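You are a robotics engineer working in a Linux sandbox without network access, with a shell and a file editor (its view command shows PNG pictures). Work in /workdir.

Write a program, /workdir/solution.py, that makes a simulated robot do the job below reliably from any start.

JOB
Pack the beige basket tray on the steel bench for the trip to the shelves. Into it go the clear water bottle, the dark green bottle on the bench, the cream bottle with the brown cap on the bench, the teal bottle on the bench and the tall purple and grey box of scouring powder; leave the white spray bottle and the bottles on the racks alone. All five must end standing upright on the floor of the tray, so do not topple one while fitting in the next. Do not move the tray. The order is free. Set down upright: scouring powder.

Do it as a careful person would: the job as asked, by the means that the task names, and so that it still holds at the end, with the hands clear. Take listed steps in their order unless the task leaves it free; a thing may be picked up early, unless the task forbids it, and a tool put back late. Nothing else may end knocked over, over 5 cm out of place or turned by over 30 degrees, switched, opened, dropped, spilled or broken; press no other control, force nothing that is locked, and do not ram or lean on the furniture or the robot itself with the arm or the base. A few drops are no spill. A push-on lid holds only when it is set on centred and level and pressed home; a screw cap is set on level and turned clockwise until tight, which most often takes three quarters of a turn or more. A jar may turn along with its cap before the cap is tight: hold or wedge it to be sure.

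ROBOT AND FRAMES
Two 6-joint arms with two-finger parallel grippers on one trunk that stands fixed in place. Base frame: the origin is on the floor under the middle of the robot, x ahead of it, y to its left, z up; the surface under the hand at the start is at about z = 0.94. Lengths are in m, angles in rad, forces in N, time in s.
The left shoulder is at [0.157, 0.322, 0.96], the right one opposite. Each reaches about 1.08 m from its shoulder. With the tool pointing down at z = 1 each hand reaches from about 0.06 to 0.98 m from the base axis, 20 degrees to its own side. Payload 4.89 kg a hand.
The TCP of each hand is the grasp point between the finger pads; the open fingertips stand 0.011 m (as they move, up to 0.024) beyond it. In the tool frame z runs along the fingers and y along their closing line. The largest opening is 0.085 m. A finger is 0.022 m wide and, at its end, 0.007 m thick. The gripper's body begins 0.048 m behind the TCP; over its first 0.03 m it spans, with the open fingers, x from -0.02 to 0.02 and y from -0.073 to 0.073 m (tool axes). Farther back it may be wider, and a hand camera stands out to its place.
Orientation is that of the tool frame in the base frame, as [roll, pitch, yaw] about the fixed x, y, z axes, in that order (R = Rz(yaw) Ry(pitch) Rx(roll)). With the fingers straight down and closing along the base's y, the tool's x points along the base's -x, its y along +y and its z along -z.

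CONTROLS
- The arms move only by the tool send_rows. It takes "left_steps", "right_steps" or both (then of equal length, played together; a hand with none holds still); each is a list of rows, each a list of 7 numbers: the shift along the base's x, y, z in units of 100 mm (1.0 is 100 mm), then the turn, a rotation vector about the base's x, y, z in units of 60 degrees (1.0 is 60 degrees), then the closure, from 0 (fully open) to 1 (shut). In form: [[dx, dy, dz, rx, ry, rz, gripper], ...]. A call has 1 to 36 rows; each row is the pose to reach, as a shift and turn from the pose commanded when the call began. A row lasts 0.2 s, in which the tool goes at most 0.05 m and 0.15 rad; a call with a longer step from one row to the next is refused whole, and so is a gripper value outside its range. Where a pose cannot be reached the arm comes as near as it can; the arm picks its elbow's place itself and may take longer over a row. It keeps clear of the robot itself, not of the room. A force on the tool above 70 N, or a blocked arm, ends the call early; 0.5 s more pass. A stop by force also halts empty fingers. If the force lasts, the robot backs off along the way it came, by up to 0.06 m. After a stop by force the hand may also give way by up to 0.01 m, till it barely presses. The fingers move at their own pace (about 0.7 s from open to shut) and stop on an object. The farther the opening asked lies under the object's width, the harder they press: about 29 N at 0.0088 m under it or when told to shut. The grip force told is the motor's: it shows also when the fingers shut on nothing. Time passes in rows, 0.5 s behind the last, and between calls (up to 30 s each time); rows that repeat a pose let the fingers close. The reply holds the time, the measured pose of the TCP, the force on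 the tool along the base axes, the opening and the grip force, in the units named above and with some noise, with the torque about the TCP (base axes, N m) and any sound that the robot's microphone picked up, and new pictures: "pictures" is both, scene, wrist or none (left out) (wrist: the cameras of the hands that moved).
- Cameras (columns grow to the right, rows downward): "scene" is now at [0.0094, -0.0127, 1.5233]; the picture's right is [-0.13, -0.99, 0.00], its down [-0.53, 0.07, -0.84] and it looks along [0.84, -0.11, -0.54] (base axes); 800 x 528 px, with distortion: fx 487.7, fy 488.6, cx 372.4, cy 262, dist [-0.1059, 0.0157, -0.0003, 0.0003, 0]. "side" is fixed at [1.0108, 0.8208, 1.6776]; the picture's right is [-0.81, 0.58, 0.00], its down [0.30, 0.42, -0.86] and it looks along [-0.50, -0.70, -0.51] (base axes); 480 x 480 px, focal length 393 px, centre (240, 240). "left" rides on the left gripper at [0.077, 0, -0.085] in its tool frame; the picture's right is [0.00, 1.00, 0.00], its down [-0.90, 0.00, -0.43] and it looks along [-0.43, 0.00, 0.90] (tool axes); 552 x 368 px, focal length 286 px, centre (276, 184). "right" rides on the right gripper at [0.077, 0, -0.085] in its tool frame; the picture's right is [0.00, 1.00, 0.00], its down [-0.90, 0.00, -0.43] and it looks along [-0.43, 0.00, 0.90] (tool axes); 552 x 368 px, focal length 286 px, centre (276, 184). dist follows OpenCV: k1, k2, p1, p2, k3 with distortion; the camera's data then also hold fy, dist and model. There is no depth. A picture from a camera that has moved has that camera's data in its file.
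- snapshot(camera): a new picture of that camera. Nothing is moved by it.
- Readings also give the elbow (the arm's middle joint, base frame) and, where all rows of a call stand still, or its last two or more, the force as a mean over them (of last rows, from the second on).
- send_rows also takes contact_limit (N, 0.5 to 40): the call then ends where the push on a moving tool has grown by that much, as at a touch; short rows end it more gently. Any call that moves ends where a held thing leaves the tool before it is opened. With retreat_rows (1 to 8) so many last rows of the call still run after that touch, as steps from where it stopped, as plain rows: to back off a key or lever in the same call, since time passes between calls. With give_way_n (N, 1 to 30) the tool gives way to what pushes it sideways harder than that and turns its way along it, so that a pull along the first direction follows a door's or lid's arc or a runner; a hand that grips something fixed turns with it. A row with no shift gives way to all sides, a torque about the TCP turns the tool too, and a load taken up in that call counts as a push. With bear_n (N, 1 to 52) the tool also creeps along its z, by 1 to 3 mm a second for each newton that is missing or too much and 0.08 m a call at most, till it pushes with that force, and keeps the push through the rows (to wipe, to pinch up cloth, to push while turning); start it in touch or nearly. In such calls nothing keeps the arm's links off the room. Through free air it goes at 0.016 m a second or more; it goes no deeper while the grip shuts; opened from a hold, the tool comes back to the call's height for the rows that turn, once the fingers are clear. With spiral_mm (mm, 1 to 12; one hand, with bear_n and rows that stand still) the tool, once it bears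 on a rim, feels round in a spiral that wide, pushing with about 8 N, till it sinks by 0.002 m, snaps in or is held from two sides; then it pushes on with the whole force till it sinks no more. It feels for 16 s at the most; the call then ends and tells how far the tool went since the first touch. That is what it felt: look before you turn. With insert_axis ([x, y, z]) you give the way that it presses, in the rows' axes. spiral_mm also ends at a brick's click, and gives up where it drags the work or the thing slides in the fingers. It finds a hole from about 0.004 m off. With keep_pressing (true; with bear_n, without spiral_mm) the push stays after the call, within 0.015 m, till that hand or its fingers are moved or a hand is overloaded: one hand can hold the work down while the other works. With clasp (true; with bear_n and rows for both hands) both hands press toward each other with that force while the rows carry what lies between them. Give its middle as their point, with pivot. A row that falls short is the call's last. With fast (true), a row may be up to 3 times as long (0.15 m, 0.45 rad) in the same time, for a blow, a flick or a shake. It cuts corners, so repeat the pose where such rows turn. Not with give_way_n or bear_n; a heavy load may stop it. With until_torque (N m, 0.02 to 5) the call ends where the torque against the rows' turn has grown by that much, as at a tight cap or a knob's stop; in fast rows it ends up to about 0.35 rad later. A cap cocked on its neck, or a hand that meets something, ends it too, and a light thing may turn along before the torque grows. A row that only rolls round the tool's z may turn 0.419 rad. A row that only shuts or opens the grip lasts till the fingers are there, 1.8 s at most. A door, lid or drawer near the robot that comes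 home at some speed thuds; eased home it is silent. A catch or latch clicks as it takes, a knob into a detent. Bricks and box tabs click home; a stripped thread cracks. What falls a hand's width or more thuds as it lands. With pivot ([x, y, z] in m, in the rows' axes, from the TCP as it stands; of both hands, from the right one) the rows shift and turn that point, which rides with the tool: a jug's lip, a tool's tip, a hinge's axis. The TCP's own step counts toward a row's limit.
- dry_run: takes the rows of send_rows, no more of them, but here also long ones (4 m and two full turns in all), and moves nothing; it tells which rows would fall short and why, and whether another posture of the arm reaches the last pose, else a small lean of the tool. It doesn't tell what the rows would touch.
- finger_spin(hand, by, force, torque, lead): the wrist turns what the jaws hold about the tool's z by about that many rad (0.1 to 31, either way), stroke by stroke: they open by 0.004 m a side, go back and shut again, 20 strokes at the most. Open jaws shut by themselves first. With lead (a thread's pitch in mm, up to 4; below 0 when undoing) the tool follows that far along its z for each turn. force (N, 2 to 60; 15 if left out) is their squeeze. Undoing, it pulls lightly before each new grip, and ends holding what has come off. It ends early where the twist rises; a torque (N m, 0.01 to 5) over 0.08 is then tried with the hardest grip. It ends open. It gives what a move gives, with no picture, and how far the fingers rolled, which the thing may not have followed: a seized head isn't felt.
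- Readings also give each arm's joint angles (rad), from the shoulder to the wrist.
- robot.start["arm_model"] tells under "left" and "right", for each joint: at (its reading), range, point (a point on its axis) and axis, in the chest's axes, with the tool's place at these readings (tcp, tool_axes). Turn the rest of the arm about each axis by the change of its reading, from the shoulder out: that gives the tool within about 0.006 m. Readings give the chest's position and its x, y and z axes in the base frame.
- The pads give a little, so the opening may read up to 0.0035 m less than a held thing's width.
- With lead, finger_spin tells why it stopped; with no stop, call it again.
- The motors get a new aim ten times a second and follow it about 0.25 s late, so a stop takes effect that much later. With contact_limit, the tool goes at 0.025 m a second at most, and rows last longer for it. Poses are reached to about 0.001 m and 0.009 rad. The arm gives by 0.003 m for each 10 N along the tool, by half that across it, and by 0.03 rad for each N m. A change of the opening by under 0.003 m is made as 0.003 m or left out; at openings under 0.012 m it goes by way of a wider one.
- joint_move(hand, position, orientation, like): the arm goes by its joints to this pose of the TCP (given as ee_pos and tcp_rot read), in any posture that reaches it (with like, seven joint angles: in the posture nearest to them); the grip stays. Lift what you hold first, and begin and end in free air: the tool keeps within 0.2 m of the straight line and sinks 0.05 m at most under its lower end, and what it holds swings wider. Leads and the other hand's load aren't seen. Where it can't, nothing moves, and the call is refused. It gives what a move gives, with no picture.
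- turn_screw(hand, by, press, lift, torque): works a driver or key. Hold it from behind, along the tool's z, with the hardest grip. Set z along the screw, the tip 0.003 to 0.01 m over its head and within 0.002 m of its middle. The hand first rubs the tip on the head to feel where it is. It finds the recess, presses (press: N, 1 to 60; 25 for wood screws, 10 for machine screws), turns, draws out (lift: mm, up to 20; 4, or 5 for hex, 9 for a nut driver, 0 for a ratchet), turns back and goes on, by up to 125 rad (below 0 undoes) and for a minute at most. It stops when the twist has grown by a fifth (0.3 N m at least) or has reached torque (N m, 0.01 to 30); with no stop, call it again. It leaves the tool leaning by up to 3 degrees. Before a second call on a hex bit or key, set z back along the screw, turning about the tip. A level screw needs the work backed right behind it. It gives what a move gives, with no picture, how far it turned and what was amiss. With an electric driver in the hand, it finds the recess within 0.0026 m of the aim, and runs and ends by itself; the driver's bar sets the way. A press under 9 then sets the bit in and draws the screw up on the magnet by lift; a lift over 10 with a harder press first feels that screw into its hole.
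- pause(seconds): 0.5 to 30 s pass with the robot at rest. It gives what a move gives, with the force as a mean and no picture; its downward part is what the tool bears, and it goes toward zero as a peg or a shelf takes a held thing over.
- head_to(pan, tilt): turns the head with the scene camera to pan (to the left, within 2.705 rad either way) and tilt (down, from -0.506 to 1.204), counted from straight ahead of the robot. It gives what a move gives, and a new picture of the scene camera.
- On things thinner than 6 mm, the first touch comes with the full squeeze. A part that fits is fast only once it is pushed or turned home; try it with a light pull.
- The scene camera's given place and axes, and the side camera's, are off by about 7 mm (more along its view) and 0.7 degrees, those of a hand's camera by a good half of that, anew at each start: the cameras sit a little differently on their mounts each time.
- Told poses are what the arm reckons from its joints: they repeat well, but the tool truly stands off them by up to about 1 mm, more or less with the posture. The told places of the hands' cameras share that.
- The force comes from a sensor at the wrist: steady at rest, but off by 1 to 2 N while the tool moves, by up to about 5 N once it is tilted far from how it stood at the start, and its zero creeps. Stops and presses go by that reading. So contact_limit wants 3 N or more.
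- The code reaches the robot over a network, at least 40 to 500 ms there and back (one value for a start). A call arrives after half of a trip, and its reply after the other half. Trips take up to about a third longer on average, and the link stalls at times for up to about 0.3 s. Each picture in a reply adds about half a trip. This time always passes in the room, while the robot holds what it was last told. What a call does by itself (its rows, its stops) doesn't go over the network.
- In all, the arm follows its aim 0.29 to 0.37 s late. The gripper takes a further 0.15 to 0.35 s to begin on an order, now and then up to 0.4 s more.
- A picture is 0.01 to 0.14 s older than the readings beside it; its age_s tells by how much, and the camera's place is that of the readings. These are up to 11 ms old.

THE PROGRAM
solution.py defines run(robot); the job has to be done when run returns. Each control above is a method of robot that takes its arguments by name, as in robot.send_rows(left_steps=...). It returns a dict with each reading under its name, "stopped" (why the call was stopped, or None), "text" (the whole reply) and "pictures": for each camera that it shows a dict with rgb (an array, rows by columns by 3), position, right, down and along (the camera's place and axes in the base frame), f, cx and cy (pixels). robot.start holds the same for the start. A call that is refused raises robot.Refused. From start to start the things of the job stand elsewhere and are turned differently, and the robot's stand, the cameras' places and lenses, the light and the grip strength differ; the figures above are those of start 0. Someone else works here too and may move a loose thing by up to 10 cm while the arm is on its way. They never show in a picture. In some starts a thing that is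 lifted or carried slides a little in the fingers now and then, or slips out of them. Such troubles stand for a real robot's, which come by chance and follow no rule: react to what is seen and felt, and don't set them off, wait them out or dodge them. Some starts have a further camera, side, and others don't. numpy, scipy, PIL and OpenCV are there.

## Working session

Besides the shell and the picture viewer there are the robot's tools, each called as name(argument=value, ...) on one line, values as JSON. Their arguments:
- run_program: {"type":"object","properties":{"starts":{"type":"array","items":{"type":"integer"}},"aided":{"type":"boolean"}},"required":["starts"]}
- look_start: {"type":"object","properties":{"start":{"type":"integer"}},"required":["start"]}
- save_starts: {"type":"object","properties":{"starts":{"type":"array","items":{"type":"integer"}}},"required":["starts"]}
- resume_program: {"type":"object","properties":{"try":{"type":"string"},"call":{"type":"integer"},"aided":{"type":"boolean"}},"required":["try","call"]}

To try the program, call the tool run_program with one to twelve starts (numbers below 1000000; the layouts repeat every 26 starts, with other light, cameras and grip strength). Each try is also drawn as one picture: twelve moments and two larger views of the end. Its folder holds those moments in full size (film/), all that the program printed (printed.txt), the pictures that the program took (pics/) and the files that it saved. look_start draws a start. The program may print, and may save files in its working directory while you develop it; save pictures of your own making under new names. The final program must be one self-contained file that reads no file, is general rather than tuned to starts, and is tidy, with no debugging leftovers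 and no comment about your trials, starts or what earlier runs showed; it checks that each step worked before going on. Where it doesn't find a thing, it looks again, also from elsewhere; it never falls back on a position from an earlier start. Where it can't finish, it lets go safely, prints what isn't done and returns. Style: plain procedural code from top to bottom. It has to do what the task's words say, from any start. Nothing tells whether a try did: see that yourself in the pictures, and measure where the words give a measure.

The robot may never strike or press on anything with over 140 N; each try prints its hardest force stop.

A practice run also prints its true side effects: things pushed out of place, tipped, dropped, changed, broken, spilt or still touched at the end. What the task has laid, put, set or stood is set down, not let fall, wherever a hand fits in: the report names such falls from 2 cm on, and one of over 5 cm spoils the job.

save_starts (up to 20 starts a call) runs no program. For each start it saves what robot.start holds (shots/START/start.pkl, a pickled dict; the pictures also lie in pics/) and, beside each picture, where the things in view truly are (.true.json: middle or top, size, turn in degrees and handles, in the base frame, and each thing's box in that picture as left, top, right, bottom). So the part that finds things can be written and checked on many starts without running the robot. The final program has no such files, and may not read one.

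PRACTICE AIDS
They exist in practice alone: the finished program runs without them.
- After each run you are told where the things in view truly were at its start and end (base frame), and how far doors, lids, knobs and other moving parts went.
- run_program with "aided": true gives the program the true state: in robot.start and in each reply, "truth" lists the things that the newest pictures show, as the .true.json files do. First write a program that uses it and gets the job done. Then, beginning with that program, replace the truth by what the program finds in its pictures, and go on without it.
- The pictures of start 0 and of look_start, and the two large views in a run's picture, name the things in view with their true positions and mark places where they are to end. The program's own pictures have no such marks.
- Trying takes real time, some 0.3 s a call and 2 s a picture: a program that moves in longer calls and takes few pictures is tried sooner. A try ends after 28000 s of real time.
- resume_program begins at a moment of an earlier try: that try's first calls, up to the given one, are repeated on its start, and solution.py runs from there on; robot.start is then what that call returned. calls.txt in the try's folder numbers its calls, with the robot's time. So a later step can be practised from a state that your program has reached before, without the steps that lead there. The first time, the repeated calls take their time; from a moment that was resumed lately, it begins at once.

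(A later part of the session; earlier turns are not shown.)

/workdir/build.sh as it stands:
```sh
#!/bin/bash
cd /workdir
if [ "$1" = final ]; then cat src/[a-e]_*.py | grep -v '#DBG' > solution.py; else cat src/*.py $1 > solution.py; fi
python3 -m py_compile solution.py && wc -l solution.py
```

```bash
cd /workdir && cat src/d_plan.py
```

```text
# ---------------------------------------------------------------- planning

RELEASE = {name: OPEN if name == 'box' else 0.06 for name in THINGS}
WIDTH = {name: 0.075 if name == 'box' else 0.032 for name in THINGS}
LOW_CARRY, HIGH_CARRY, CLEAR_HEIGHT = 0.105, 0.265, 1.22
CAP_AHEAD = 0.0095
SWING_LEAN = 0.85


def park_pose(hand):
    return np.array([0.4, -0.5 * SIDE[hand], 1.42, 0.7 * SIDE[hand], 0.3])


def obstacles(cell, without=None):
    walls = np.abs(FINE['tray'].normals[:, 2]) < 0.6
    return cKDTree(np.vstack([np.zeros(3)] + [thing_points(name, pose)[walls if name == 'tray' else ...]
                                              for name, pose in cell.poses.items() if name != without]))


def gaps(tree, centres, radii=0.0):
    """The least distance from each set of balls to the obstacles, as far as it matters."""
    radii = np.broadcast_to(radii, centres.shape[:-1])
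    near = centres[..., 2] - radii < tree.maxes[2] + 0.05
    result = np.full(radii.shape, 0.05)
    result[near] = tree.query(centres[near], distance_upper_bound=0.05 + radii.max())[0] - radii[near]
    return np.minimum(result.min(-1), 0.05)


def risk(gap):
    return np.where(gap > 0.003, 30 * np.exp(-np.maximum(gap, 0) / 0.006), np.inf)


def hand_cost(hand, tree, paths, opening):
    """The cost of each sequence of hand poses: infinite where it is out of reach or touches something."""
    cost = np.full(len(paths), np.inf)
    joints = arm_posture(hand, paths)[0]
    good = ((joints > JOINT_LOW) & (joints < JOINT_HIGH)).all((1, 2)) & (np.abs(paths[..., 3] - outward(hand, paths)) < 3).all(1)
    if good.any():
        centres, radii = robot_balls(hand, paths[good], opening)
        above_bench = (centres[..., 2] - radii).min((1, 2)) - BENCH
        strain = 4 * np.maximum(0.6 - joints[good, :, 2], 0) + (joints[good, :, 4] - np.pi / 2) ** 2
        cost[good] = risk(gaps(tree, centres, radii).min(1)) + risk(above_bench + 0.008) / 4 + strain.max(1)
    return cost


def between(waypoints, count):
    """Poses along straight legs through the waypoints (second last axis), count to a leg."""
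    legs = np.linspace(waypoints[..., :-1, :], waypoints[..., 1:, :], count + 1, axis=-2)[..., 1:, :]
    return np.concatenate([waypoints[..., :1, :], legs.reshape(*legs.shape[:-3], -1, legs.shape[-1])], -2)


def grip_poses(name, pose, azimuths, tilts):
    """Hand poses that take a bottle by its cap or the box by its top, as deep as the fingers' links allow."""
    (middle,), (turn,) = thing_frames(name, pose)
    grips = np.stack(np.broadcast_arrays(0.0, 0.0, 0.0, azimuths, tilts), -1)
    along = tool_axes(grips)[..., 2]
    if name == 'box':
        slant = np.arccos(np.clip(-along @ turn[:, 2], 0.2, 1))
        back = 0.012 * np.sin(slant)
        height = 0.2 - (0.033 + back - 0.0375 * np.sin(slant)) / np.cos(slant)
    else:
        back, height = np.full(along.shape[:-1], CAP_AHEAD), np.full(along.shape[:-1], 0.207 if name == 'water' else 0.216)
    grips[..., :3] = middle + (height - MIDDLE)[..., None] * turn[:, 2] - back[..., None] * along
    return grips


def hover_poses(grips):
    """Where the hand stands just before it closes in on these grips, and just after it has left them."""
    poses = grips.copy()
    poses[..., :3] += 0.035 * UP - 0.07 * tool_axes(grips)[..., 2]
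    return poses


def carrying(name, start, grip, poses):
    """The hand poses that bring a thing, taken at start with this grip, to these poses."""
    (middle,), (turn,) = thing_frames(name, start)
    middles, turns = thing_frames(name, poses)
    flat = poses.reshape(-1, 6)
    tilts = grip[4] + np.cos(grip[3] - start[4]) * (start[3] - flat[:, 3])
    places = middles + turns @ ((grip[:3] - middle) @ turn)
    return np.c_[places, grip[3] + flat[:, 2] - start[2], tilts].reshape(*poses.shape[:-1], 5)


def grip_opening(name, pose):
    """How wide the fingers close in on a thing; there is less room round a fallen one."""
    return 0.05 if pose[3] > 0 and name != 'box' else OPEN


def grip_choices(name, pose, hand):
    """The azimuths and tilts at which a hand might take a thing, and how awkward each is."""
    ahead = outward(hand, pose)
    if pose[3] > 0:
        azimuths, tilts = combinations(ahead + wrap(pose[4] - ahead + np.array([0, np.pi])), np.arange(-1.2, 1.3, 0.12)).T
        slants = np.abs(tilts + np.cos(azimuths - pose[4]) * pose[3])
        cost = np.where(slants < {'box': 1.15, 'water': 2.3}.get(name, 2.1), 0.5 * slants ** 2, np.inf)
    elif name == 'box':
        azimuths, tilts = combinations(ahead + wrap(pose[2] - ahead + np.arange(4) * np.pi / 2), np.arange(0, 1.15, 0.1)).T
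        cost = 4 * tilts
    else:
        azimuths, tilts = combinations(ahead + np.arange(-5, 6) * 0.25, np.arange(0, 1.35, 0.1)).T
        cost = 2 * (tilts - 0.3) ** 2
    return azimuths, tilts, cost + 0.3 * (azimuths - ahead) ** 2


def grip_options(cell, name, tree, like=None):
    """The usable grips of a thing as (cost, hand, hand pose), the best first; like keeps them near a move's grip."""
    pose, options = cell.poses[name], []
    for hand in [like.hand] if like else SIDE:
        azimuths, tilts, cost = grip_choices(name, pose, hand)
        grips = grip_poses(name, pose, azimuths, tilts)
        if like:
            change = np.abs(grips[:, 3:] - like.hands[0, 3:]).max(1)
            cost += np.where(change < 0.3, 30 * change, np.inf)
        for failed in cell.failures:
            if (failed.name, failed.hand) == (name, hand):
                cost += np.where(np.abs(grips[:, 3:] - failed.hands[0, 3:]).max(1) < 0.3, 4, 1)
        cost += hand_cost(hand, tree, between(np.stack([hover_poses(grips), grips], 1), 4), grip_opening(name, pose))
        if pose[3] == 0:
            cost += hand_cost(hand, tree, between(np.stack([grips, grips + (0, 0, LOW_CARRY, 0, 0)], 1), 3), WIDTH[name]) / 4
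        options += [(c, hand, grip) for c, grip in zip(cost, grips) if np.isfinite(c)]
    return sorted(options, key=lambda option: option[0])


def is_packed(cell, name):
    pose = cell.poses.get(name)
    if pose is None or pose[3] > 0 or pose[5] > FLOOR_RISE:
        return False
    return tray_margin(cell.poses['tray'], thing_points(name, pose, COARSE)) > -0.012


def footprint(name):
    """Four discs (centres, radius) that cover a thing seen from above."""
    if name == 'box':
        return combinations((-0.021, 0.021), (-0.021, 0.021)), 0.022
    length, width = np.max(OUTLINES[name][1], axis=0)[1:] / 1000
    return np.linspace((width - length, 0), (length - width, 0), 4), width + 0.001


def tray_layouts(cell):
    """Arrangements of all that stands and isn't placed yet, as (cost, {name: pose}), the best first.

    Each thing gets room all round, a free way in, and a spot in reach of an arm that can fetch it."""
    tray = cell.poses['tray']
    names = [name for name in THINGS if name in cell.poses and cell.poses[name][3] == 0]
    free = np.array([name not in cell.placed for name in names])
    now = np.array([cell.poses[name][:3] for name in names])
    centres, radii = map(np.array, zip(*map(footprint, names)))
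    periods = np.array([np.pi / 2 if name == 'box' else np.pi for name in names])
    others = ~np.eye(len(names), dtype=bool)[:, None, :, None]
    too_far = np.maximum(np.linalg.norm(now[:, None, :2] - BASES, axis=-1) - 0.97, 0)

    def cost(values):
        spots = now.copy()
        spots[free] = values.reshape(-1, 3) * (0.02, 0.02, 0.5)
        cos, sin = np.cos(spots[:, 2:]), np.sin(spots[:, 2:])
        discs = spots[:, None, :2] + centres * cos[..., None] + centres[..., ::-1] * (-1, 1) * sin[..., None]
        way = now[:, :2] - spots[:, :2]
        length = np.linalg.norm(way, axis=1)
        total = 2 * length.sum() + 0.2 * (np.sin((spots[:, 2] - now[:, 2]) * np.pi / periods) ** 2).sum()
        for back, weight in ((0, 3), (0.04, 1), (0.08, 1), (0.12, 1)):
            coming = discs + (way * (back / (length + 1e-6))[:, None])[:, None]
            gap = np.linalg.norm(coming[:, :, None, None] - discs, axis=-1) - radii[:, None, None, None] - radii[:, None]
            total += weight * (np.logaddexp(0, (0.016 - gap) / 0.007) * others)[free].sum() / 2
        reach = (np.linalg.norm(spots[:, None, :2] - BASES, axis=-1) + 20 * (too_far - too_far.min(1, keepdims=True))).min(1)
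        total += np.logaddexp(0, (reach[free] - 0.94) / 0.012).sum()
        margin = tray_margin(tray, discs[:, :, None]) - radii[:, None]
        return total + 3 * np.logaddexp(0, (0.004 - margin[free]) / 0.003).sum()

    layouts = []
    bearings = np.arctan2(*(now[free, :2] - tray[:2]).T[::-1])
    for scatter in np.linspace(0, 1.5, 10):
        angles = bearings + scatter * RANDOM.standard_normal(len(bearings))
        first = np.c_[tray[0] + 0.08 * np.cos(angles), tray[1] + 0.08 * np.sin(angles), angles]
        result = minimize(cost, (first / (0.02, 0.02, 0.5)).ravel(), method='L-BFGS-B', options={'maxiter': 40})
        spots = result.x.reshape(-1, 3) * (0.02, 0.02, 0.5)
        layouts.append((result.fun, dict(zip(np.array(names)[free], spots))))
    return sorted(layouts, key=lambda layout: layout[0])


def tray_spots(cell, name, tree, spot):
    """The thing's poses at this spot, turned every way that keeps its outline, with their costs."""
    pose = cell.poses[name]
    period = {'box': np.pi / 2, 'water': 0.4}.get(name, np.pi)
    yaws = pose[2] + wrap(spot[2] - pose[2], period) + period * np.arange(-3, 4)
    spots = np.array([(spot[0], spot[1], yaw, 0, pose[4], FLOOR_RISE) for yaw in yaws])
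    points = thing_points(name, spots, COARSE)
    return spots, risk(gaps(tree, points)) + risk(tray_margin(cell.poses['tray'], points) + 0.012)


def ending_cost(name, hand, tree, grips):
    """The cost of letting go of a thing at each of these hand poses and drawing back."""
    return hand_cost(hand, tree, between(np.stack([grips, hover_poses(grips)], 1), 3), RELEASE[name])


def route_cost(name, hand, tree, paths, hands):
    """The cost of moving the held thing along each of these paths."""
    cost = hand_cost(hand, tree, hands, WIDTH[name])
    good = np.isfinite(cost)
    if good.any():
        cost[good] += risk(gaps(tree, thing_points(name, paths[good], COARSE)[..., ::3, :]).min(1) - 0.003)
    return cost + 2 * np.linalg.norm(np.diff(paths[..., :2], axis=1), axis=-1).sum(1)


def plan_carry(name, hand, tree, start, grip, spots, spot_costs):
    """The best way to the tray as (cost, the thing's poses, the hand's): up, across or round the others, and down."""
    costs = spot_costs + ending_cost(name, hand, tree, carrying(name, start, grip, spots)) + 0.3 * (spots[:, 2] - start[2]) ** 2
    steps = np.arange(-3, 4) * 0.05
    detours = np.vstack([combinations(steps, steps, LOW_CARRY), combinations(steps[1::2], steps[1::2], HIGH_CARRY)])
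    best = (np.inf, None, None)
    for k in np.argsort(costs)[:2]:
        if costs[k] + 1 >= best[0]:
            break
        routes = np.tile([start, start, (start + spots[k]) / 2, spots[k], spots[k]], (len(detours), 1, 1))
        routes[:, 2, :2] += detours[:, :2]
        routes[:, 1:4, 5] = detours[:, 2:]
        low, high = min(start[0], spots[k, 0], 0.45) - 0.001, max(start[0], spots[k, 0], 0.9)
        routes = routes[(routes[:, 2, 0] >= low) & (routes[:, 2, 0] <= high)]
        hands = carrying(name, start, grip, routes)
        cost = costs[k] + 5 * (routes[:, 1, 5] > LOW_CARRY) \
            + route_cost(name, hand, tree, between(routes[:, 1:4], 9), between(hands[:, 1:4], 9))
        if cost.min() < best[0]:
            best = (cost.min(), routes[cost.argmin()], hands[cost.argmin()])
    return best


def swung(hands, swings):
    """The hand poses after they have tilted that much further about the cap that they hold."""
    poses = hands + swings[..., None] * (0, 0, 0, 0, 1)
    poses[..., :3] += CAP_AHEAD * (tool_axes(hands) - tool_axes(poses))[..., 2]
    return poses


def plan_raise(cell, name, hand, tree, grip):
    """The best way to stand a fallen thing up on its foot, as (cost, the thing's poses, the hand's).

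    While a bottle leans far, its weight swings it between the pads, so the hand need not turn all the way with it."""
    start = cell.poses[name]
    ahead = np.array([np.cos(start[4]), np.sin(start[4])])
    along, aside, turn = combinations(np.arange(-0.15, 0.26, 0.04), np.arange(-2, 3) * 0.06, np.arange(-3, 4) * 0.45).T
    ends = np.c_[start[:2] + along[:, None] * ahead + aside[:, None] * (-ahead[1], ahead[0]),
                 start[2] + turn, 0 * turn, start[4] + turn, 0 * turn]
    points = thing_points(name, ends, COARSE)
    ends[tray_margin(cell.poses['tray'], points) > 0, 5] = FLOOR_RISE
    costs = risk(gaps(tree, points[:, ::2])) + 12 * np.hypot(along + MIDDLE * np.sin(start[3]), aside) + turn ** 2
    costs += 100 * (np.maximum(0.42 - ends[:, 0], 0) + np.maximum(ends[:, 0] - 0.98, 0))
    choice, swings = combinations(np.arange(len(ends)), np.arange(5) * 0.45 if name != 'box' and start[3] > 1.05 else 0).T
    choice, swings = choice.astype(int), -np.cos(grip[3] - start[4]) * swings
    costs = costs[choice] + np.abs(swings) + ending_cost(name, hand, tree, swung(carrying(name, start, grip, ends)[choice], swings))
    order = np.argsort(costs)[:60]
    shares = np.linspace(0, 1, 13)[:, None] ** (2, 2, 3, 1, 3, 1)
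    paths = start + (ends[choice[order], None] - start) * shares
    swung_shares = np.minimum((start[3] - paths[..., 3]) / max(start[3] - SWING_LEAN, 0.01), 1)
    paths = np.concatenate([paths[:, :1], paths[:, 1:] + (0, 0, 0, 0, 0, 0.002), paths[:, -1:]], 1)
    hands = swung(carrying(name, start, grip, paths), swings[order, None] * swung_shares[:, np.r_[:13, 12]])
    costs = costs[order] + route_cost(name, hand, tree, paths[:, 4:], hands[:, 4:]) + hand_cost(hand, tree, hands[:, :4], WIDTH[name])
    return costs.min(), paths[costs.argmin()], hands[costs.argmin()]


def plan_transit(hand, tree, start, goal):
    """Waypoints that bring the empty hand over the things from one pose to another, or None."""
    changes = combinations((0, 0.1, -0.1), (0, 0.08, 0.16, -0.08), (0, 0.35, -0.35), (0, 0.7, 1.4))
    routes = np.tile([start, start, (start + goal) / 2, goal, goal], (len(changes), 1, 1))
    rises = np.maximum(CLEAR_HEIGHT - routes[:, 1:4, 2:3], 0)
    routes[:, 1:4, 2:3] += rises
    routes[:, 1:4, :2] += (ARM_BASE[:2] * (1, SIDE[hand]) - routes[:, 1:4, :2]) * rises * changes[:, 3, None, None]
    routes[:, 2, [0, 2, 4]] += changes[:, :3]
    costs = hand_cost(hand, tree, between(routes, 8)[:, 4:], OPEN) + np.abs(changes) @ (5, 5, 1, 1)
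    return routes[costs.argmin(), 1:] if np.isfinite(costs.min()) else None


def plan_move(cell, name, spot=None, like=None, held=None):
    """The best way to handle a thing next: into the tray if it stands, onto its foot if it doesn't.

    held is the hand and its pose if the thing is gripped already."""
    tree, start = obstacles(cell, name), cell.poses[name]
    options = [(0, *held)] if held else grip_options(cell, name, tree, like)
    spots = tray_spots(cell, name, tree, spot) if start[3] == 0 else None
    best, tried = SimpleNamespace(cost=np.inf), []
    for cost, hand, grip in options:
        if cost + 1.5 >= best.cost or len(tried) >= (8 if np.isfinite(best.cost) else 25):
            break
        if not like and any(h == hand and np.abs(g[3:] - grip[3:]).max() < (0.26 if spots else 0.13) for h, g in tried):
            continue
        tried.append((hand, grip))
        more, path, hands = plan_carry(name, hand, tree, start, grip, *spots) if spots else plan_raise(cell, name, hand, tree, grip)
        if cost + more < best.cost and (like or held or plan_transit(hand, tree, park_pose(hand), hover_poses(grip)) is not None):
            best = SimpleNamespace(cost=cost + more, name=name, hand=hand, path=path, hands=hands)
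    return best


def plan_turn(cell):
    """A move that takes the lying box by its middle and lays it down so that it can be stood up, or None."""
    tree, start = obstacles(cell, 'box'), cell.poses['box']
    (middle,), (turn,) = thing_frames('box', start)
    x, y, spin, rise = combinations(np.arange(-3, 2) * 0.07, np.arange(-3, 4) * 0.07, np.arange(-5, 6) * 0.5, (0.015, 0.09)).T
    paths = np.tile(start, (len(x), 4, 1))
    paths[:, 2:] += np.c_[x, y, spin, 0 * x, spin, 0 * x][:, None]
    paths[:, 1:3, 5] += rise[:, None]
    wrists = paths[:, 3, :2] + 0.25 * np.c_[np.cos(paths[:, 3, 4]), np.sin(paths[:, 3, 4])]
    reach = np.linalg.norm(wrists[:, None] - BASES, axis=-1).min(1)
    costs = 10 * np.hypot(x, y) + 0.3 * np.abs(spin) + 20 * rise + 12 * np.abs(reach - 0.55)
    costs += risk(gaps(tree, thing_points('box', paths[:, 3], COARSE)))
    usable = np.isfinite(costs) & (np.abs(paths[:, 3, 0] - 0.7) < 0.24)
    paths, costs, options, tried = paths[usable], costs[usable], [], []
    for hand, flip in product(SIDE, (0, np.pi)):
        azimuth = outward(hand, start) + wrap(start[4] + flip - outward(hand, start))
        along, azimuths, tilts = combinations((-0.035, -0.01, 0.015), azimuth, np.arange(-3, 4) * 0.2).T
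        grips = np.c_[middle + along[:, None] * turn[:, 2] + 0.018 * UP, azimuths, tilts]
        cost = hand_cost(hand, tree, between(np.stack([hover_poses(grips), grips], 1), 4), OPEN)
        cost += tilts ** 2 + 40 * np.abs(along + 0.01)
        if np.isfinite(cost.min()):
            hands = carrying('box', start, grips[cost.argmin()], paths)
            total = cost.min() + costs + ending_cost('box', hand, tree, hands[:, 3]) \
                + route_cost('box', hand, tree, between(paths[:, 1:3], 10)[:, 1:], between(hands[:, 1:3], 10))
            options += [SimpleNamespace(cost=total[k], name='box', hand=hand, path=paths[k], hands=hands[k])
                        for k in np.flatnonzero(np.isfinite(total))]
    for move in sorted(options, key=lambda move: move.cost):
        if len(tried) < 15 and all((np.abs(move.path[3] - end)[:3] > (0.1, 0.1, 0.6)).any() for end in tried):
            tried.append(move.path[3])
            if plan_move(SimpleNamespace(poses={**cell.poses, 'box': move.path[3]}, failures=[]), 'box').cost < 20:
                return move
    return None


def replan(cell, move):
    """The same move again, from where the thing is now seen to be."""
    if move.path[-1, 3] == 0:
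        return plan_move(cell, move.name, move.path[-1], like=move)
    path = move.path + (cell.poses[move.name] - move.path[0]) * [[1], [1], [0], [0]]
    return SimpleNamespace(**{**vars(move), 'path': path, 'hands': carrying(move.name, move.path[0], move.hands[0], path)})


def plan_packing(cell):
    """The moves that pack all the standing things, in the best order and arrangement that is found."""
    best_cost, best_moves, tried = np.inf, [], []
    for total, layout in tray_layouts(cell):
        places = np.array([spot[:2] for spot in layout.values()])
        if total + 3 * len(layout) >= best_cost or any(np.abs(places - other).max() < 0.02 for other in tried):
            continue
        tried.append(places)
        ahead, moves, left = SimpleNamespace(poses=dict(cell.poses), failures=cell.failures), [], list(layout)
        while left and total < best_cost:
            choices = []
            for name in left:
                choices.append(plan_move(ahead, name, layout[name]))
                if choices[-1].cost < 8:
                    break
            move = min(choices, key=lambda choice: choice.cost)
            if not np.isfinite(move.cost):
                break
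            moves.append(move)
            left.remove(move.name)
            ahead.poses[move.name] = move.path[-1]
            total += move.cost
        if total + 200 * len(left) < best_cost:
            best_cost, best_moves = total + 200 * len(left), moves
    return best_moves
```

```bash
cd /workdir && cat src/e_run.py
```

```text
# ---------------------------------------------------------------- moving

def send(cell, hand, poses, **options):
    """Plays these hand poses as rows; without poses the hand stands still while the fingers move."""
    turn = Rotation.from_euler('xyz', cell.reply[hand + '_tcp_rot'])
    rows = np.zeros((4, 6)) if poses is None else np.c_[
        (poses[:, :3] - cell.reply[hand + '_ee_pos']) / 0.1,
        (Rotation.from_matrix(tool_axes(poses)) * turn.inv()).as_rotvec() / (np.pi / 3)]
    rows = [row + [cell.closure[hand]] for row in rows.tolist()]
    try:
        cell.reply = cell.robot.send_rows(**{hand + '_steps': rows}, **options)
    except cell.robot.Refused as refusal:
        cell.reply = {**cell.reply, 'stopped': f'refused: {refusal}'}
    trace(cell, hand, poses)  #DBG


def go(cell, hand, waypoints, speed=0.2, **options):
    """Moves a hand through waypoints, easing in and out; tells whether it got there."""
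    route = np.vstack([measured_pose(cell.reply, hand), waypoints])
    steps = np.diff(route, axis=0)
    times = np.maximum(np.linalg.norm(steps[:, :3], axis=1) / speed, np.linalg.norm(steps[:, 3:], axis=1) / min(0.6, 4 * speed))
    times = np.r_[0, np.cumsum(times + 1e-6)]
    count = int(times[-1] / 0.2) + 3
    pace = np.cumsum(np.minimum(np.minimum(np.arange(count), np.arange(count)[::-1]) + 1, 3))
    poses = np.stack([np.interp(pace / pace[-1] * times[-1], times, column) for column in route.T], 1)
    for part in np.array_split(poses, -(-count // 36)):
        send(cell, hand, part, **options)
        if cell.reply['stopped'] or np.linalg.norm(cell.reply[hand + '_ee_pos'] - part[-1, :3]) > 0.012:
            return False
    return True


def set_fingers(cell, hand, opening):
    """Opens the fingers that far, or shuts them with 0; returns the opening that they come to."""
    cell.closure[hand] = 1 - opening / OPEN
    send(cell, hand, None)
    if opening and cell.reply[hand + '_width'] < opening - 0.004:
        send(cell, hand, None)
    return cell.reply[hand + '_width']


def holds(cell, hand, name):
    return abs(cell.reply[hand + '_width'] - WIDTH[name]) < 0.005


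def travel(cell, hand, goal):
    """Brings the empty hand over the things to a pose; tells whether it got there."""
    here = measured_pose(cell.reply, hand)
    if np.abs(here - goal).max() < 0.02:
        return True
    route = plan_transit(hand, obstacles(cell), here, goal)
    return route is not None and go(cell, hand, route)


def park(cell, hand):
    """Brings the empty hand back to its place beside the work, with its fingers open."""
    cell.closure[hand] = 0.0
    if not travel(cell, hand, park_pose(hand)):
        here = measured_pose(cell.reply, hand)
        go(cell, hand, [np.r_[here[:2], max(here[2], CLEAR_HEIGHT), here[3:]]], 0.08)
        go(cell, hand, [np.r_[(3 * here[:2] + park_pose(hand)[:2]) / 4, 1.36, here[3:]]], 0.12)
        go(cell, hand, [park_pose(hand)], 0.12)


def pictures(cell, cameras):
    """A reply that holds new pictures of these cameras."""
    replies = [cell.robot.snapshot(camera=camera) for camera in cameras]
    record(cell, replies)  #DBG
    return {**cell.reply, 'pictures': {camera: reply['pictures'][camera] for camera, reply in zip(cameras, replies)}}


def look(cell, *cameras):
    return make_views(cell, pictures(cell, cameras))


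# ---------------------------------------------------------------- the job

HEAD_TILT = 0.68


def first_survey(cell):
    """Parks the arms, finds the things and sets the cameras right."""
    for hand in SIDE:
        here = measured_pose(cell.reply, hand)
        go(cell, hand, [np.r_[here[:2], 1.34, here[3:]], park_pose(hand)])
    cell.robot.head_to(pan=0, tilt=HEAD_TILT)
    parked = pictures(cell, ('scene', *SIDE))
    cell.bench = {camera: bench_colour(raw_view(picture)) for camera, picture in parked['pictures'].items()}
    cell.errors = {'scene': np.zeros(6), **{hand: mount_error(hand, (cell.robot.start, parked)) for hand in SIDE}}
    views = make_views(cell, parked)
    for name in ('tray', *THINGS):
        seen = sights(cell, name, views, slack=3)
        for pose in search(cell, name, views, False):
            if name not in cell.poses and is_shown(name, pose, seen):
                cell.poses[name] = pose
    if cell.poses:
        calibrate(cell, views + make_views(cell, cell.robot.start))
    for name, pose in cell.poses.items():
        cell.poses[name] = fit(name, pose, sights(cell, name, views), (0.003, 0.2))
    cell.first = SimpleNamespace(poses=dict(cell.poses), views=views)
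    log('errors', {c: np.round(e * 1000, 1).tolist() for c, e in cell.errors.items()})  #DBG
    return views


def survey(cell, views):
    """Checks all things in the views from the parked hands, and looks from further places for any that are lost."""
    update(cell, views)
    for name in cell.lost:
        cell.last_seen[name] = cell.poses.pop(name)
    cell.lost.clear()
    further = []
    for hand, x, y in ((None, 0, 0), ('left', 0.5, 0.1), ('right', 0.5, -0.1), ('left', 0.6, 0.45), ('right', 0.6, -0.45)):
        missing = [name for name in ('tray', *THINGS) if name not in cell.poses]
        if hand and missing:
            cell.robot.head_to(pan=y, tilt=HEAD_TILT)
            further = look(cell, 'scene')
            cell.robot.head_to(pan=0, tilt=HEAD_TILT)
            travel(cell, hand, np.array([x, y, 1.42, 0, 0.05]))
            further += look(cell, hand)
            park(cell, hand)
        for name in missing:
            pose, _ = locate(cell, name, views + further, cell.last_seen.get(name) if abs(y) < 0.3 else None)
            if pose is not None:
                log('   FOUND', name, np.round(pose, 3))  #DBG
                cell.poses[name] = pose
                check(cell)  #DBG


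def next_move(cell):
    """The next thing to do: fallen things are stood up first, as they may lie in the way of the others."""
    fallen = [name for name in THINGS if name in cell.poses and cell.poses[name][3] > 0]
    for move in sorted((plan_move(cell, name) for name in fallen), key=lambda move: move.cost):
        if np.isfinite(move.cost):
            return move
    move = plan_turn(cell) if 'box' in fallen and abs(cell.poses['box'][3] - np.pi / 2) < 0.15 else None
    if move:
        return move
    standing = {name for name in THINGS if name in cell.poses and name not in fallen}
    packed = {name for name in standing if is_packed(cell, name)}
    for placed in (cell.placed & packed, packed):
        cell.placed = placed
        moves = plan_packing(cell) if standing - placed else []
        if moves:
            return moves[0]
    return None


def take(cell, move):
    """Looks at the thing from close by and grips it; returns the move as corrected, or None if that failed."""
    name, hand = move.name, move.hand
    if not travel(cell, hand, hover_poses(move.hands[0])):
        return None
    for _ in range(3):
        changed = update(cell, look(cell, hand, 'scene'), name)
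        if changed or cell.lost and all(failed.name != name for failed in cell.failures):
            return None
        before, move = move.hands[0], replan(cell, move)
        if not np.isfinite(move.cost) or not go(cell, hand, [hover_poses(move.hands[0])], 0.1):
            return None
        if (np.abs(move.hands[0] - before) < (0.005, 0.005, 0.005, 0.12, 0.13)).all():
            break
    opening = grip_opening(name, move.path[0])
    if opening < OPEN:
        set_fingers(cell, hand, opening)
    if go(cell, hand, move.hands[:1], 0.025, contact_limit=6):
        quality = likeness(name, move.path[0], sights(cell, name, look(cell, hand), slack=3))[1]
        log('  at grip [ 0', quality, ']')  #DBG
        if quality > -0.15:
            set_fingers(cell, hand, 0)
            if holds(cell, hand, name):
                return move
    let_go(cell, hand, opening)
    return None


def let_go(cell, hand, opening):
    """Opens the fingers and draws the hand back the way that it closes in."""
    set_fingers(cell, hand, opening)
    go(cell, hand, [hover_poses(measured_pose(cell.reply, hand))], 0.06)


def carry(cell, move, hands, speed):
    """Moves the hand through these poses, noting its trail; tells whether it got there and still holds the thing."""
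    route = between(np.vstack([measured_pose(cell.reply, move.hand), hands]), 5)
    arrived = go(cell, move.hand, hands, speed)
    cell.trail.extend(route[:np.linalg.norm(route - measured_pose(cell.reply, move.hand), axis=1).argmin() + 1])
    return arrived and holds(cell, move.hand, move.name)


def lower(cell, move, goal):
    """Lowers the held thing till it is borne; tells whether that happened with the hand at about this pose."""
    last = np.inf
    for _ in range(4):
        arrived = go(cell, move.hand, [goal - (0, 0, 0.01, 0, 0)], 0.025, contact_limit=4)
        above = cell.reply[move.hand + '_ee_pos'][2] - goal[2]
        if not holds(cell, move.hand, move.name):
            return False
        if arrived or above < 0.006 or last - above < 0.003:
            return above < 0.035
        last = above
    return False


def unchanged(cell, move, pose):
    """Looks round with the thing held at this pose; tells whether all else is still as it was."""
    cell.poses[move.name] = pose
    return not update(cell, look(cell, move.hand, 'scene'))


def bring(cell, move):
    """Takes the gripped thing along its way and sets it down; returns its pose then, or None if that failed."""
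    name, hand = move.name, move.hand
    if move.path[0, 3] > 0:
        return move.path[-1] if carry(cell, move, move.hands[1:-1], 0.06) and lower(cell, move, move.hands[-1]) else None
    for _ in range(4):
        if not carry(cell, move, move.hands[1:2], 0.05):
            return None
        if unchanged(cell, move, move.path[1]):
            if not carry(cell, move, move.hands[2:4], 0.1):
                return None
            if unchanged(cell, move, move.path[3]):
                if lower(cell, move, move.hands[4]):
                    cell.placed.add(name)
                    return move.path[4]
                if not carry(cell, move, move.hands[3:4], 0.05):
                    return None
                update(cell, look(cell, hand, 'scene'), 'tray')
        held = (hand, carrying(name, move.path[0], move.hands[0], cell.poses[name]))
        move = min((plan_move(cell, name, layout[name], held=held) for _, layout in tray_layouts(cell)[:4]), key=lambda m: m.cost)
        if not np.isfinite(move.cost):
            return None
    return None


def handle(cell, planned):
    """Does one move from the grip to the release, and leaves the hand empty whatever happens."""
    name, hand = planned.name, planned.hand
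    move = take(cell, planned)
    if move is None:
        cell.failures.append(planned)
        return
    cell.held, cell.trail = name, []
    cell.placed.discard(name)
    cell.poses[name] = bring(cell, move)
    cell.held = None
    log('  handled', name, cell.poses[name] is not None)  #DBG
    if cell.poses[name] is None:
        del cell.poses[name]
        if set_fingers(cell, hand, 0) > 0.01:
            cell.failures.append(planned)
            way_back = [pose for pose in cell.trail[::-1] if pose[2] > move.hands[0, 2] + 0.02]
            if not way_back or carry(cell, move, way_back, 0.08) or holds(cell, hand, name):
                lower(cell, move, np.r_[measured_pose(cell.reply, hand)[:2], move.hands[0, 2], measured_pose(cell.reply, hand)[3:]])
        cell.last_seen[name] = measured_pose(cell.reply, hand)
    if cell.reply[hand + '_width'] > 0.01:
        let_go(cell, hand, RELEASE[name])


def run(robot):
    cell = SimpleNamespace(robot=robot, reply=robot.start, closure={hand: 0.0 for hand in SIDE}, poses={}, held=None,
                           trail=[], placed=set(), lost=set(), last_seen={}, failures=[])
    survey(cell, first_survey(cell))
    for _ in range(25):
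        move = next_move(cell) if 'tray' in cell.poses else None
        if move is None:
            break
        log(f'MOVE {move.name} {move.hand} c{move.cost:.1f}', np.round(move.hands[0], 3), np.round(move.path[-1], 3), np.round(move.hands[-1, 4], 2))  #DBG
        handle(cell, move)
        park(cell, move.hand)
        survey(cell, look(cell, 'scene', *SIDE))
    left = [name for name in THINGS if 'tray' not in cell.poses or not is_packed(cell, name)]
    print('Not standing in the tray: ' + ', '.join(left) if left else 'All five things stand upright in the tray.')
```

```bash
cd /workdir && cp -r src src_v26 && ./build.sh final && awk 'length > 120 {print FILENAME": "FNR": "length}' solution.py | wc -l && awk 'length > 120 {print FNR": "$0}' solution.py; python3 -c "import pyflakes" 2>&1; cat dev/ed.py; cat src/z_dbg.py
```

```text
1191 solution.py
27
71: TOP_MATERIAL = {'box': 'purple', 'cream': 'brown', 'teal': 'yellow', 'green': 'white', 'water': 'yellow', 'tray': 'tray'}
121:     """Overlapping groups of a thing's points, each nearly convex: rings from foot to top, or stretches of the tray's wall."""
202:     bend = np.arccos(np.clip((reach ** 2 + height ** 2 - UPPER_ARM ** 2 - FOREARM ** 2) / (2 * UPPER_ARM * FOREARM), -1, 1))
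229:     finger += [(0, half + 0.014, tip - 0.046, 0.016), (0, 0.034 + 0.47 * half, -0.063, 0.021), (0, 0.025, -0.072, 0.023)]
417:     """For each pose: how well it explains the pictures, that as a share of the most possible, and its share in sight."""
469:     scores = np.concatenate([likeness(name, part, seen, COARSE)[0] for part in np.array_split(poses, len(poses) // 300 + 1)])
482:     return pose[3] == 0 or pose[3] > 0.45 or pose[3] > 0.1 and gaps(obstacles(cell, name), thing_points(name, pose)) < 0.008
605:     good = ((joints > JOINT_LOW) & (joints < JOINT_HIGH)).all((1, 2)) & (np.abs(paths[..., 3] - outward(hand, paths)) < 3).all(1)
630:         back, height = np.full(along.shape[:-1], CAP_AHEAD), np.full(along.shape[:-1], 0.207 if name == 'water' else 0.216)
661:         azimuths, tilts = combinations(ahead + wrap(pose[4] - ahead + np.array([0, np.pi])), np.arange(-1.2, 1.3, 0.12)).T
665:         azimuths, tilts = combinations(ahead + wrap(pose[2] - ahead + np.arange(4) * np.pi / 2), np.arange(0, 1.15, 0.1)).T
687:             cost += hand_cost(hand, tree, between(np.stack([grips, grips + (0, 0, LOW_CARRY, 0, 0)], 1), 3), WIDTH[name]) / 4
730:             gap = np.linalg.norm(coming[:, :, None, None] - discs, axis=-1) - radii[:, None, None, None] - radii[:, None]
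732:         reach = (np.linalg.norm(spots[:, None, :2] - BASES, axis=-1) + 20 * (too_far - too_far.min(1, keepdims=True))).min(1)
774:     costs = spot_costs + ending_cost(name, hand, tree, carrying(name, start, grip, spots)) + 0.3 * (spots[:, 2] - start[2]) ** 2
814:     choice, swings = combinations(np.arange(len(ends)), np.arange(5) * 0.45 if name != 'box' and start[3] > 1.05 else 0).T
816:     costs = costs[choice] + np.abs(swings) + ending_cost(name, hand, tree, swung(carrying(name, start, grip, ends)[choice], swings))
823:     costs = costs[order] + route_cost(name, hand, tree, paths[:, 4:], hands[:, 4:]) + hand_cost(hand, tree, hands[:, :4], WIDTH[name])
853:         more, path, hands = plan_carry(name, hand, tree, start, grip, *spots) if spots else plan_raise(cell, name, hand, tree, grip)
854:         if cost + more < best.cost and (like or held or plan_transit(hand, tree, park_pose(hand), hover_poses(grip)) is not None):
863:     x, y, spin, rise = combinations(np.arange(-3, 2) * 0.07, np.arange(-3, 4) * 0.07, np.arange(-5, 6) * 0.5, (0.015, 0.09)).T
898:     return SimpleNamespace(**{**vars(move), 'path': path, 'hands': carrying(move.name, move.path[0], move.hands[0], path)})
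947:     times = np.maximum(np.linalg.norm(steps[:, :3], axis=1) / speed, np.linalg.norm(steps[:, 3:], axis=1) / min(0.6, 4 * speed))
1036:     for hand, x, y in ((None, 0, 0), ('left', 0.5, 0.1), ('right', 0.5, -0.1), ('left', 0.6, 0.45), ('right', 0.6, -0.45)):
1135:         return move.path[-1] if carry(cell, move, move.hands[1:-1], 0.06) and lower(cell, move, move.hands[-1]) else None
1150:         move = min((plan_move(cell, name, layout[name], held=held) for _, layout in tray_layouts(cell)[:4]), key=lambda m: m.cost)
1173:                 lower(cell, move, np.r_[measured_pose(cell.reply, hand)[:2], move.hands[0, 2], measured_pose(cell.reply, hand)[3:]])
Traceback (most recent call last):
  File "<string>", line 1, in <module>
    import pyflakes
ModuleNotFoundError: No module named 'pyflakes'
def sub(p,a,b,new):
    s=open(p).read(); i=s.index(a); j=s.index(b,i+1) if b else len(s)
    open(p,'w').write(s[:i]+new+s[j:])
def rep(p,a,b):
    s=open(p).read(); assert a in s,a; open(p,'w').write(s.replace(a,b))
A,B,C,D,E,Z=['/workdir/src/'+n+'.py' for n in 'a_head b_arm c_see d_plan e_run z_dbg'.split()]


import pickle, time, traceback
np.set_printoptions(suppress=True)
LOG, DATA, TRUTH = [], [], {}
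NAMES = {'scouring powder box': 'box', 'tile cleaner bottle': 'cream', 'toilet cleaner bottle': 'teal', 'floor cleaner bottle': 'green', 'water bottle': 'water', 'beige tray': 'tray'}
def log(*a): LOG.append(' '.join(map(str, a)))
def note(r):
    for t in r.get('truth') or []:
        if t['name'] in NAMES: TRUTH[NAMES[t['name']]] = t
def trace(cell, hand, poses):
    r = cell.reply
    err = '' if poses is None else np.round((measured_pose(r, hand) - poses[-1]) * 1000).astype(int)
    log(f"    t={r['time']} {hand} n={0 if poses is None else len(poses)} {np.round(r[hand + '_ee_pos'], 3)} {err} w={r[hand + '_width']} F={r[hand + '_force']}", ('STOP ' + r['stopped'][:75]) if r['stopped'] else '')
def record(cell, replies):
    for r in replies:
        note(r)
        DATA.append({**{k: v for k, v in r.items() if k != 'pictures'}, 'pictures': {c: {k: v for k, v in p.items() if k != 'rgb'} for c, p in r['pictures'].items()}, 'known': dict(TRUTH), 'first': r is replies[0], 'state': {k: v for k, v in cell.reply.items() if k.endswith(('ee_pos', 'tcp_rot', 'width'))}})
def check(cell):
    DATA.append({'pictures': {}, 'known': dict(TRUTH), 'cell': {k: pickle.loads(pickle.dumps(v)) for k, v in vars(cell).items() if k in ('poses', 'errors', 'bench', 'held')}})
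    out = []
    for n, p in cell.poses.items():
        if n in TRUTH:
            t = TRUTH[n]; c = np.array((t.get('centre') or t['top'])[:2])
            out.append(f"{n} {(p[0] - c[0]) * 1000:.0f},{(p[1] - c[1]) * 1000:.0f},{0 if n == 'water' else np.degrees(wrap(p[2] - np.radians(t['yaw']), np.pi / 2 if n == 'box' else np.pi)):.0f}" + (f" lean {np.degrees(p[3]):.0f}/{t.get('tilt')}" if p[3] or t.get('tilt', 0) > 2 else ''))
    if out: log('   err', ' | '.join(out))
real_run = run
def run(robot):
    t0 = time.process_time()
    try: real_run(robot)
    except Exception: print(traceback.format_exc())
    finally:
        open('log.txt', 'w').write('\n'.join(LOG) + '\n'); pickle.dump(DATA, open('data.pkl', 'wb'))
        print(f'cpu {time.process_time() - t0:.0f}s moves', sum(l.startswith('MOVE') for l in LOG), 'slips', sum('left the tool' in l for l in LOG), ' '.join(l.split()[0] + ':' + l.split()[1] for l in LOG if l.startswith(('   MOVED', '   LOST', '   FOUND', '   NUDGED'))))
```

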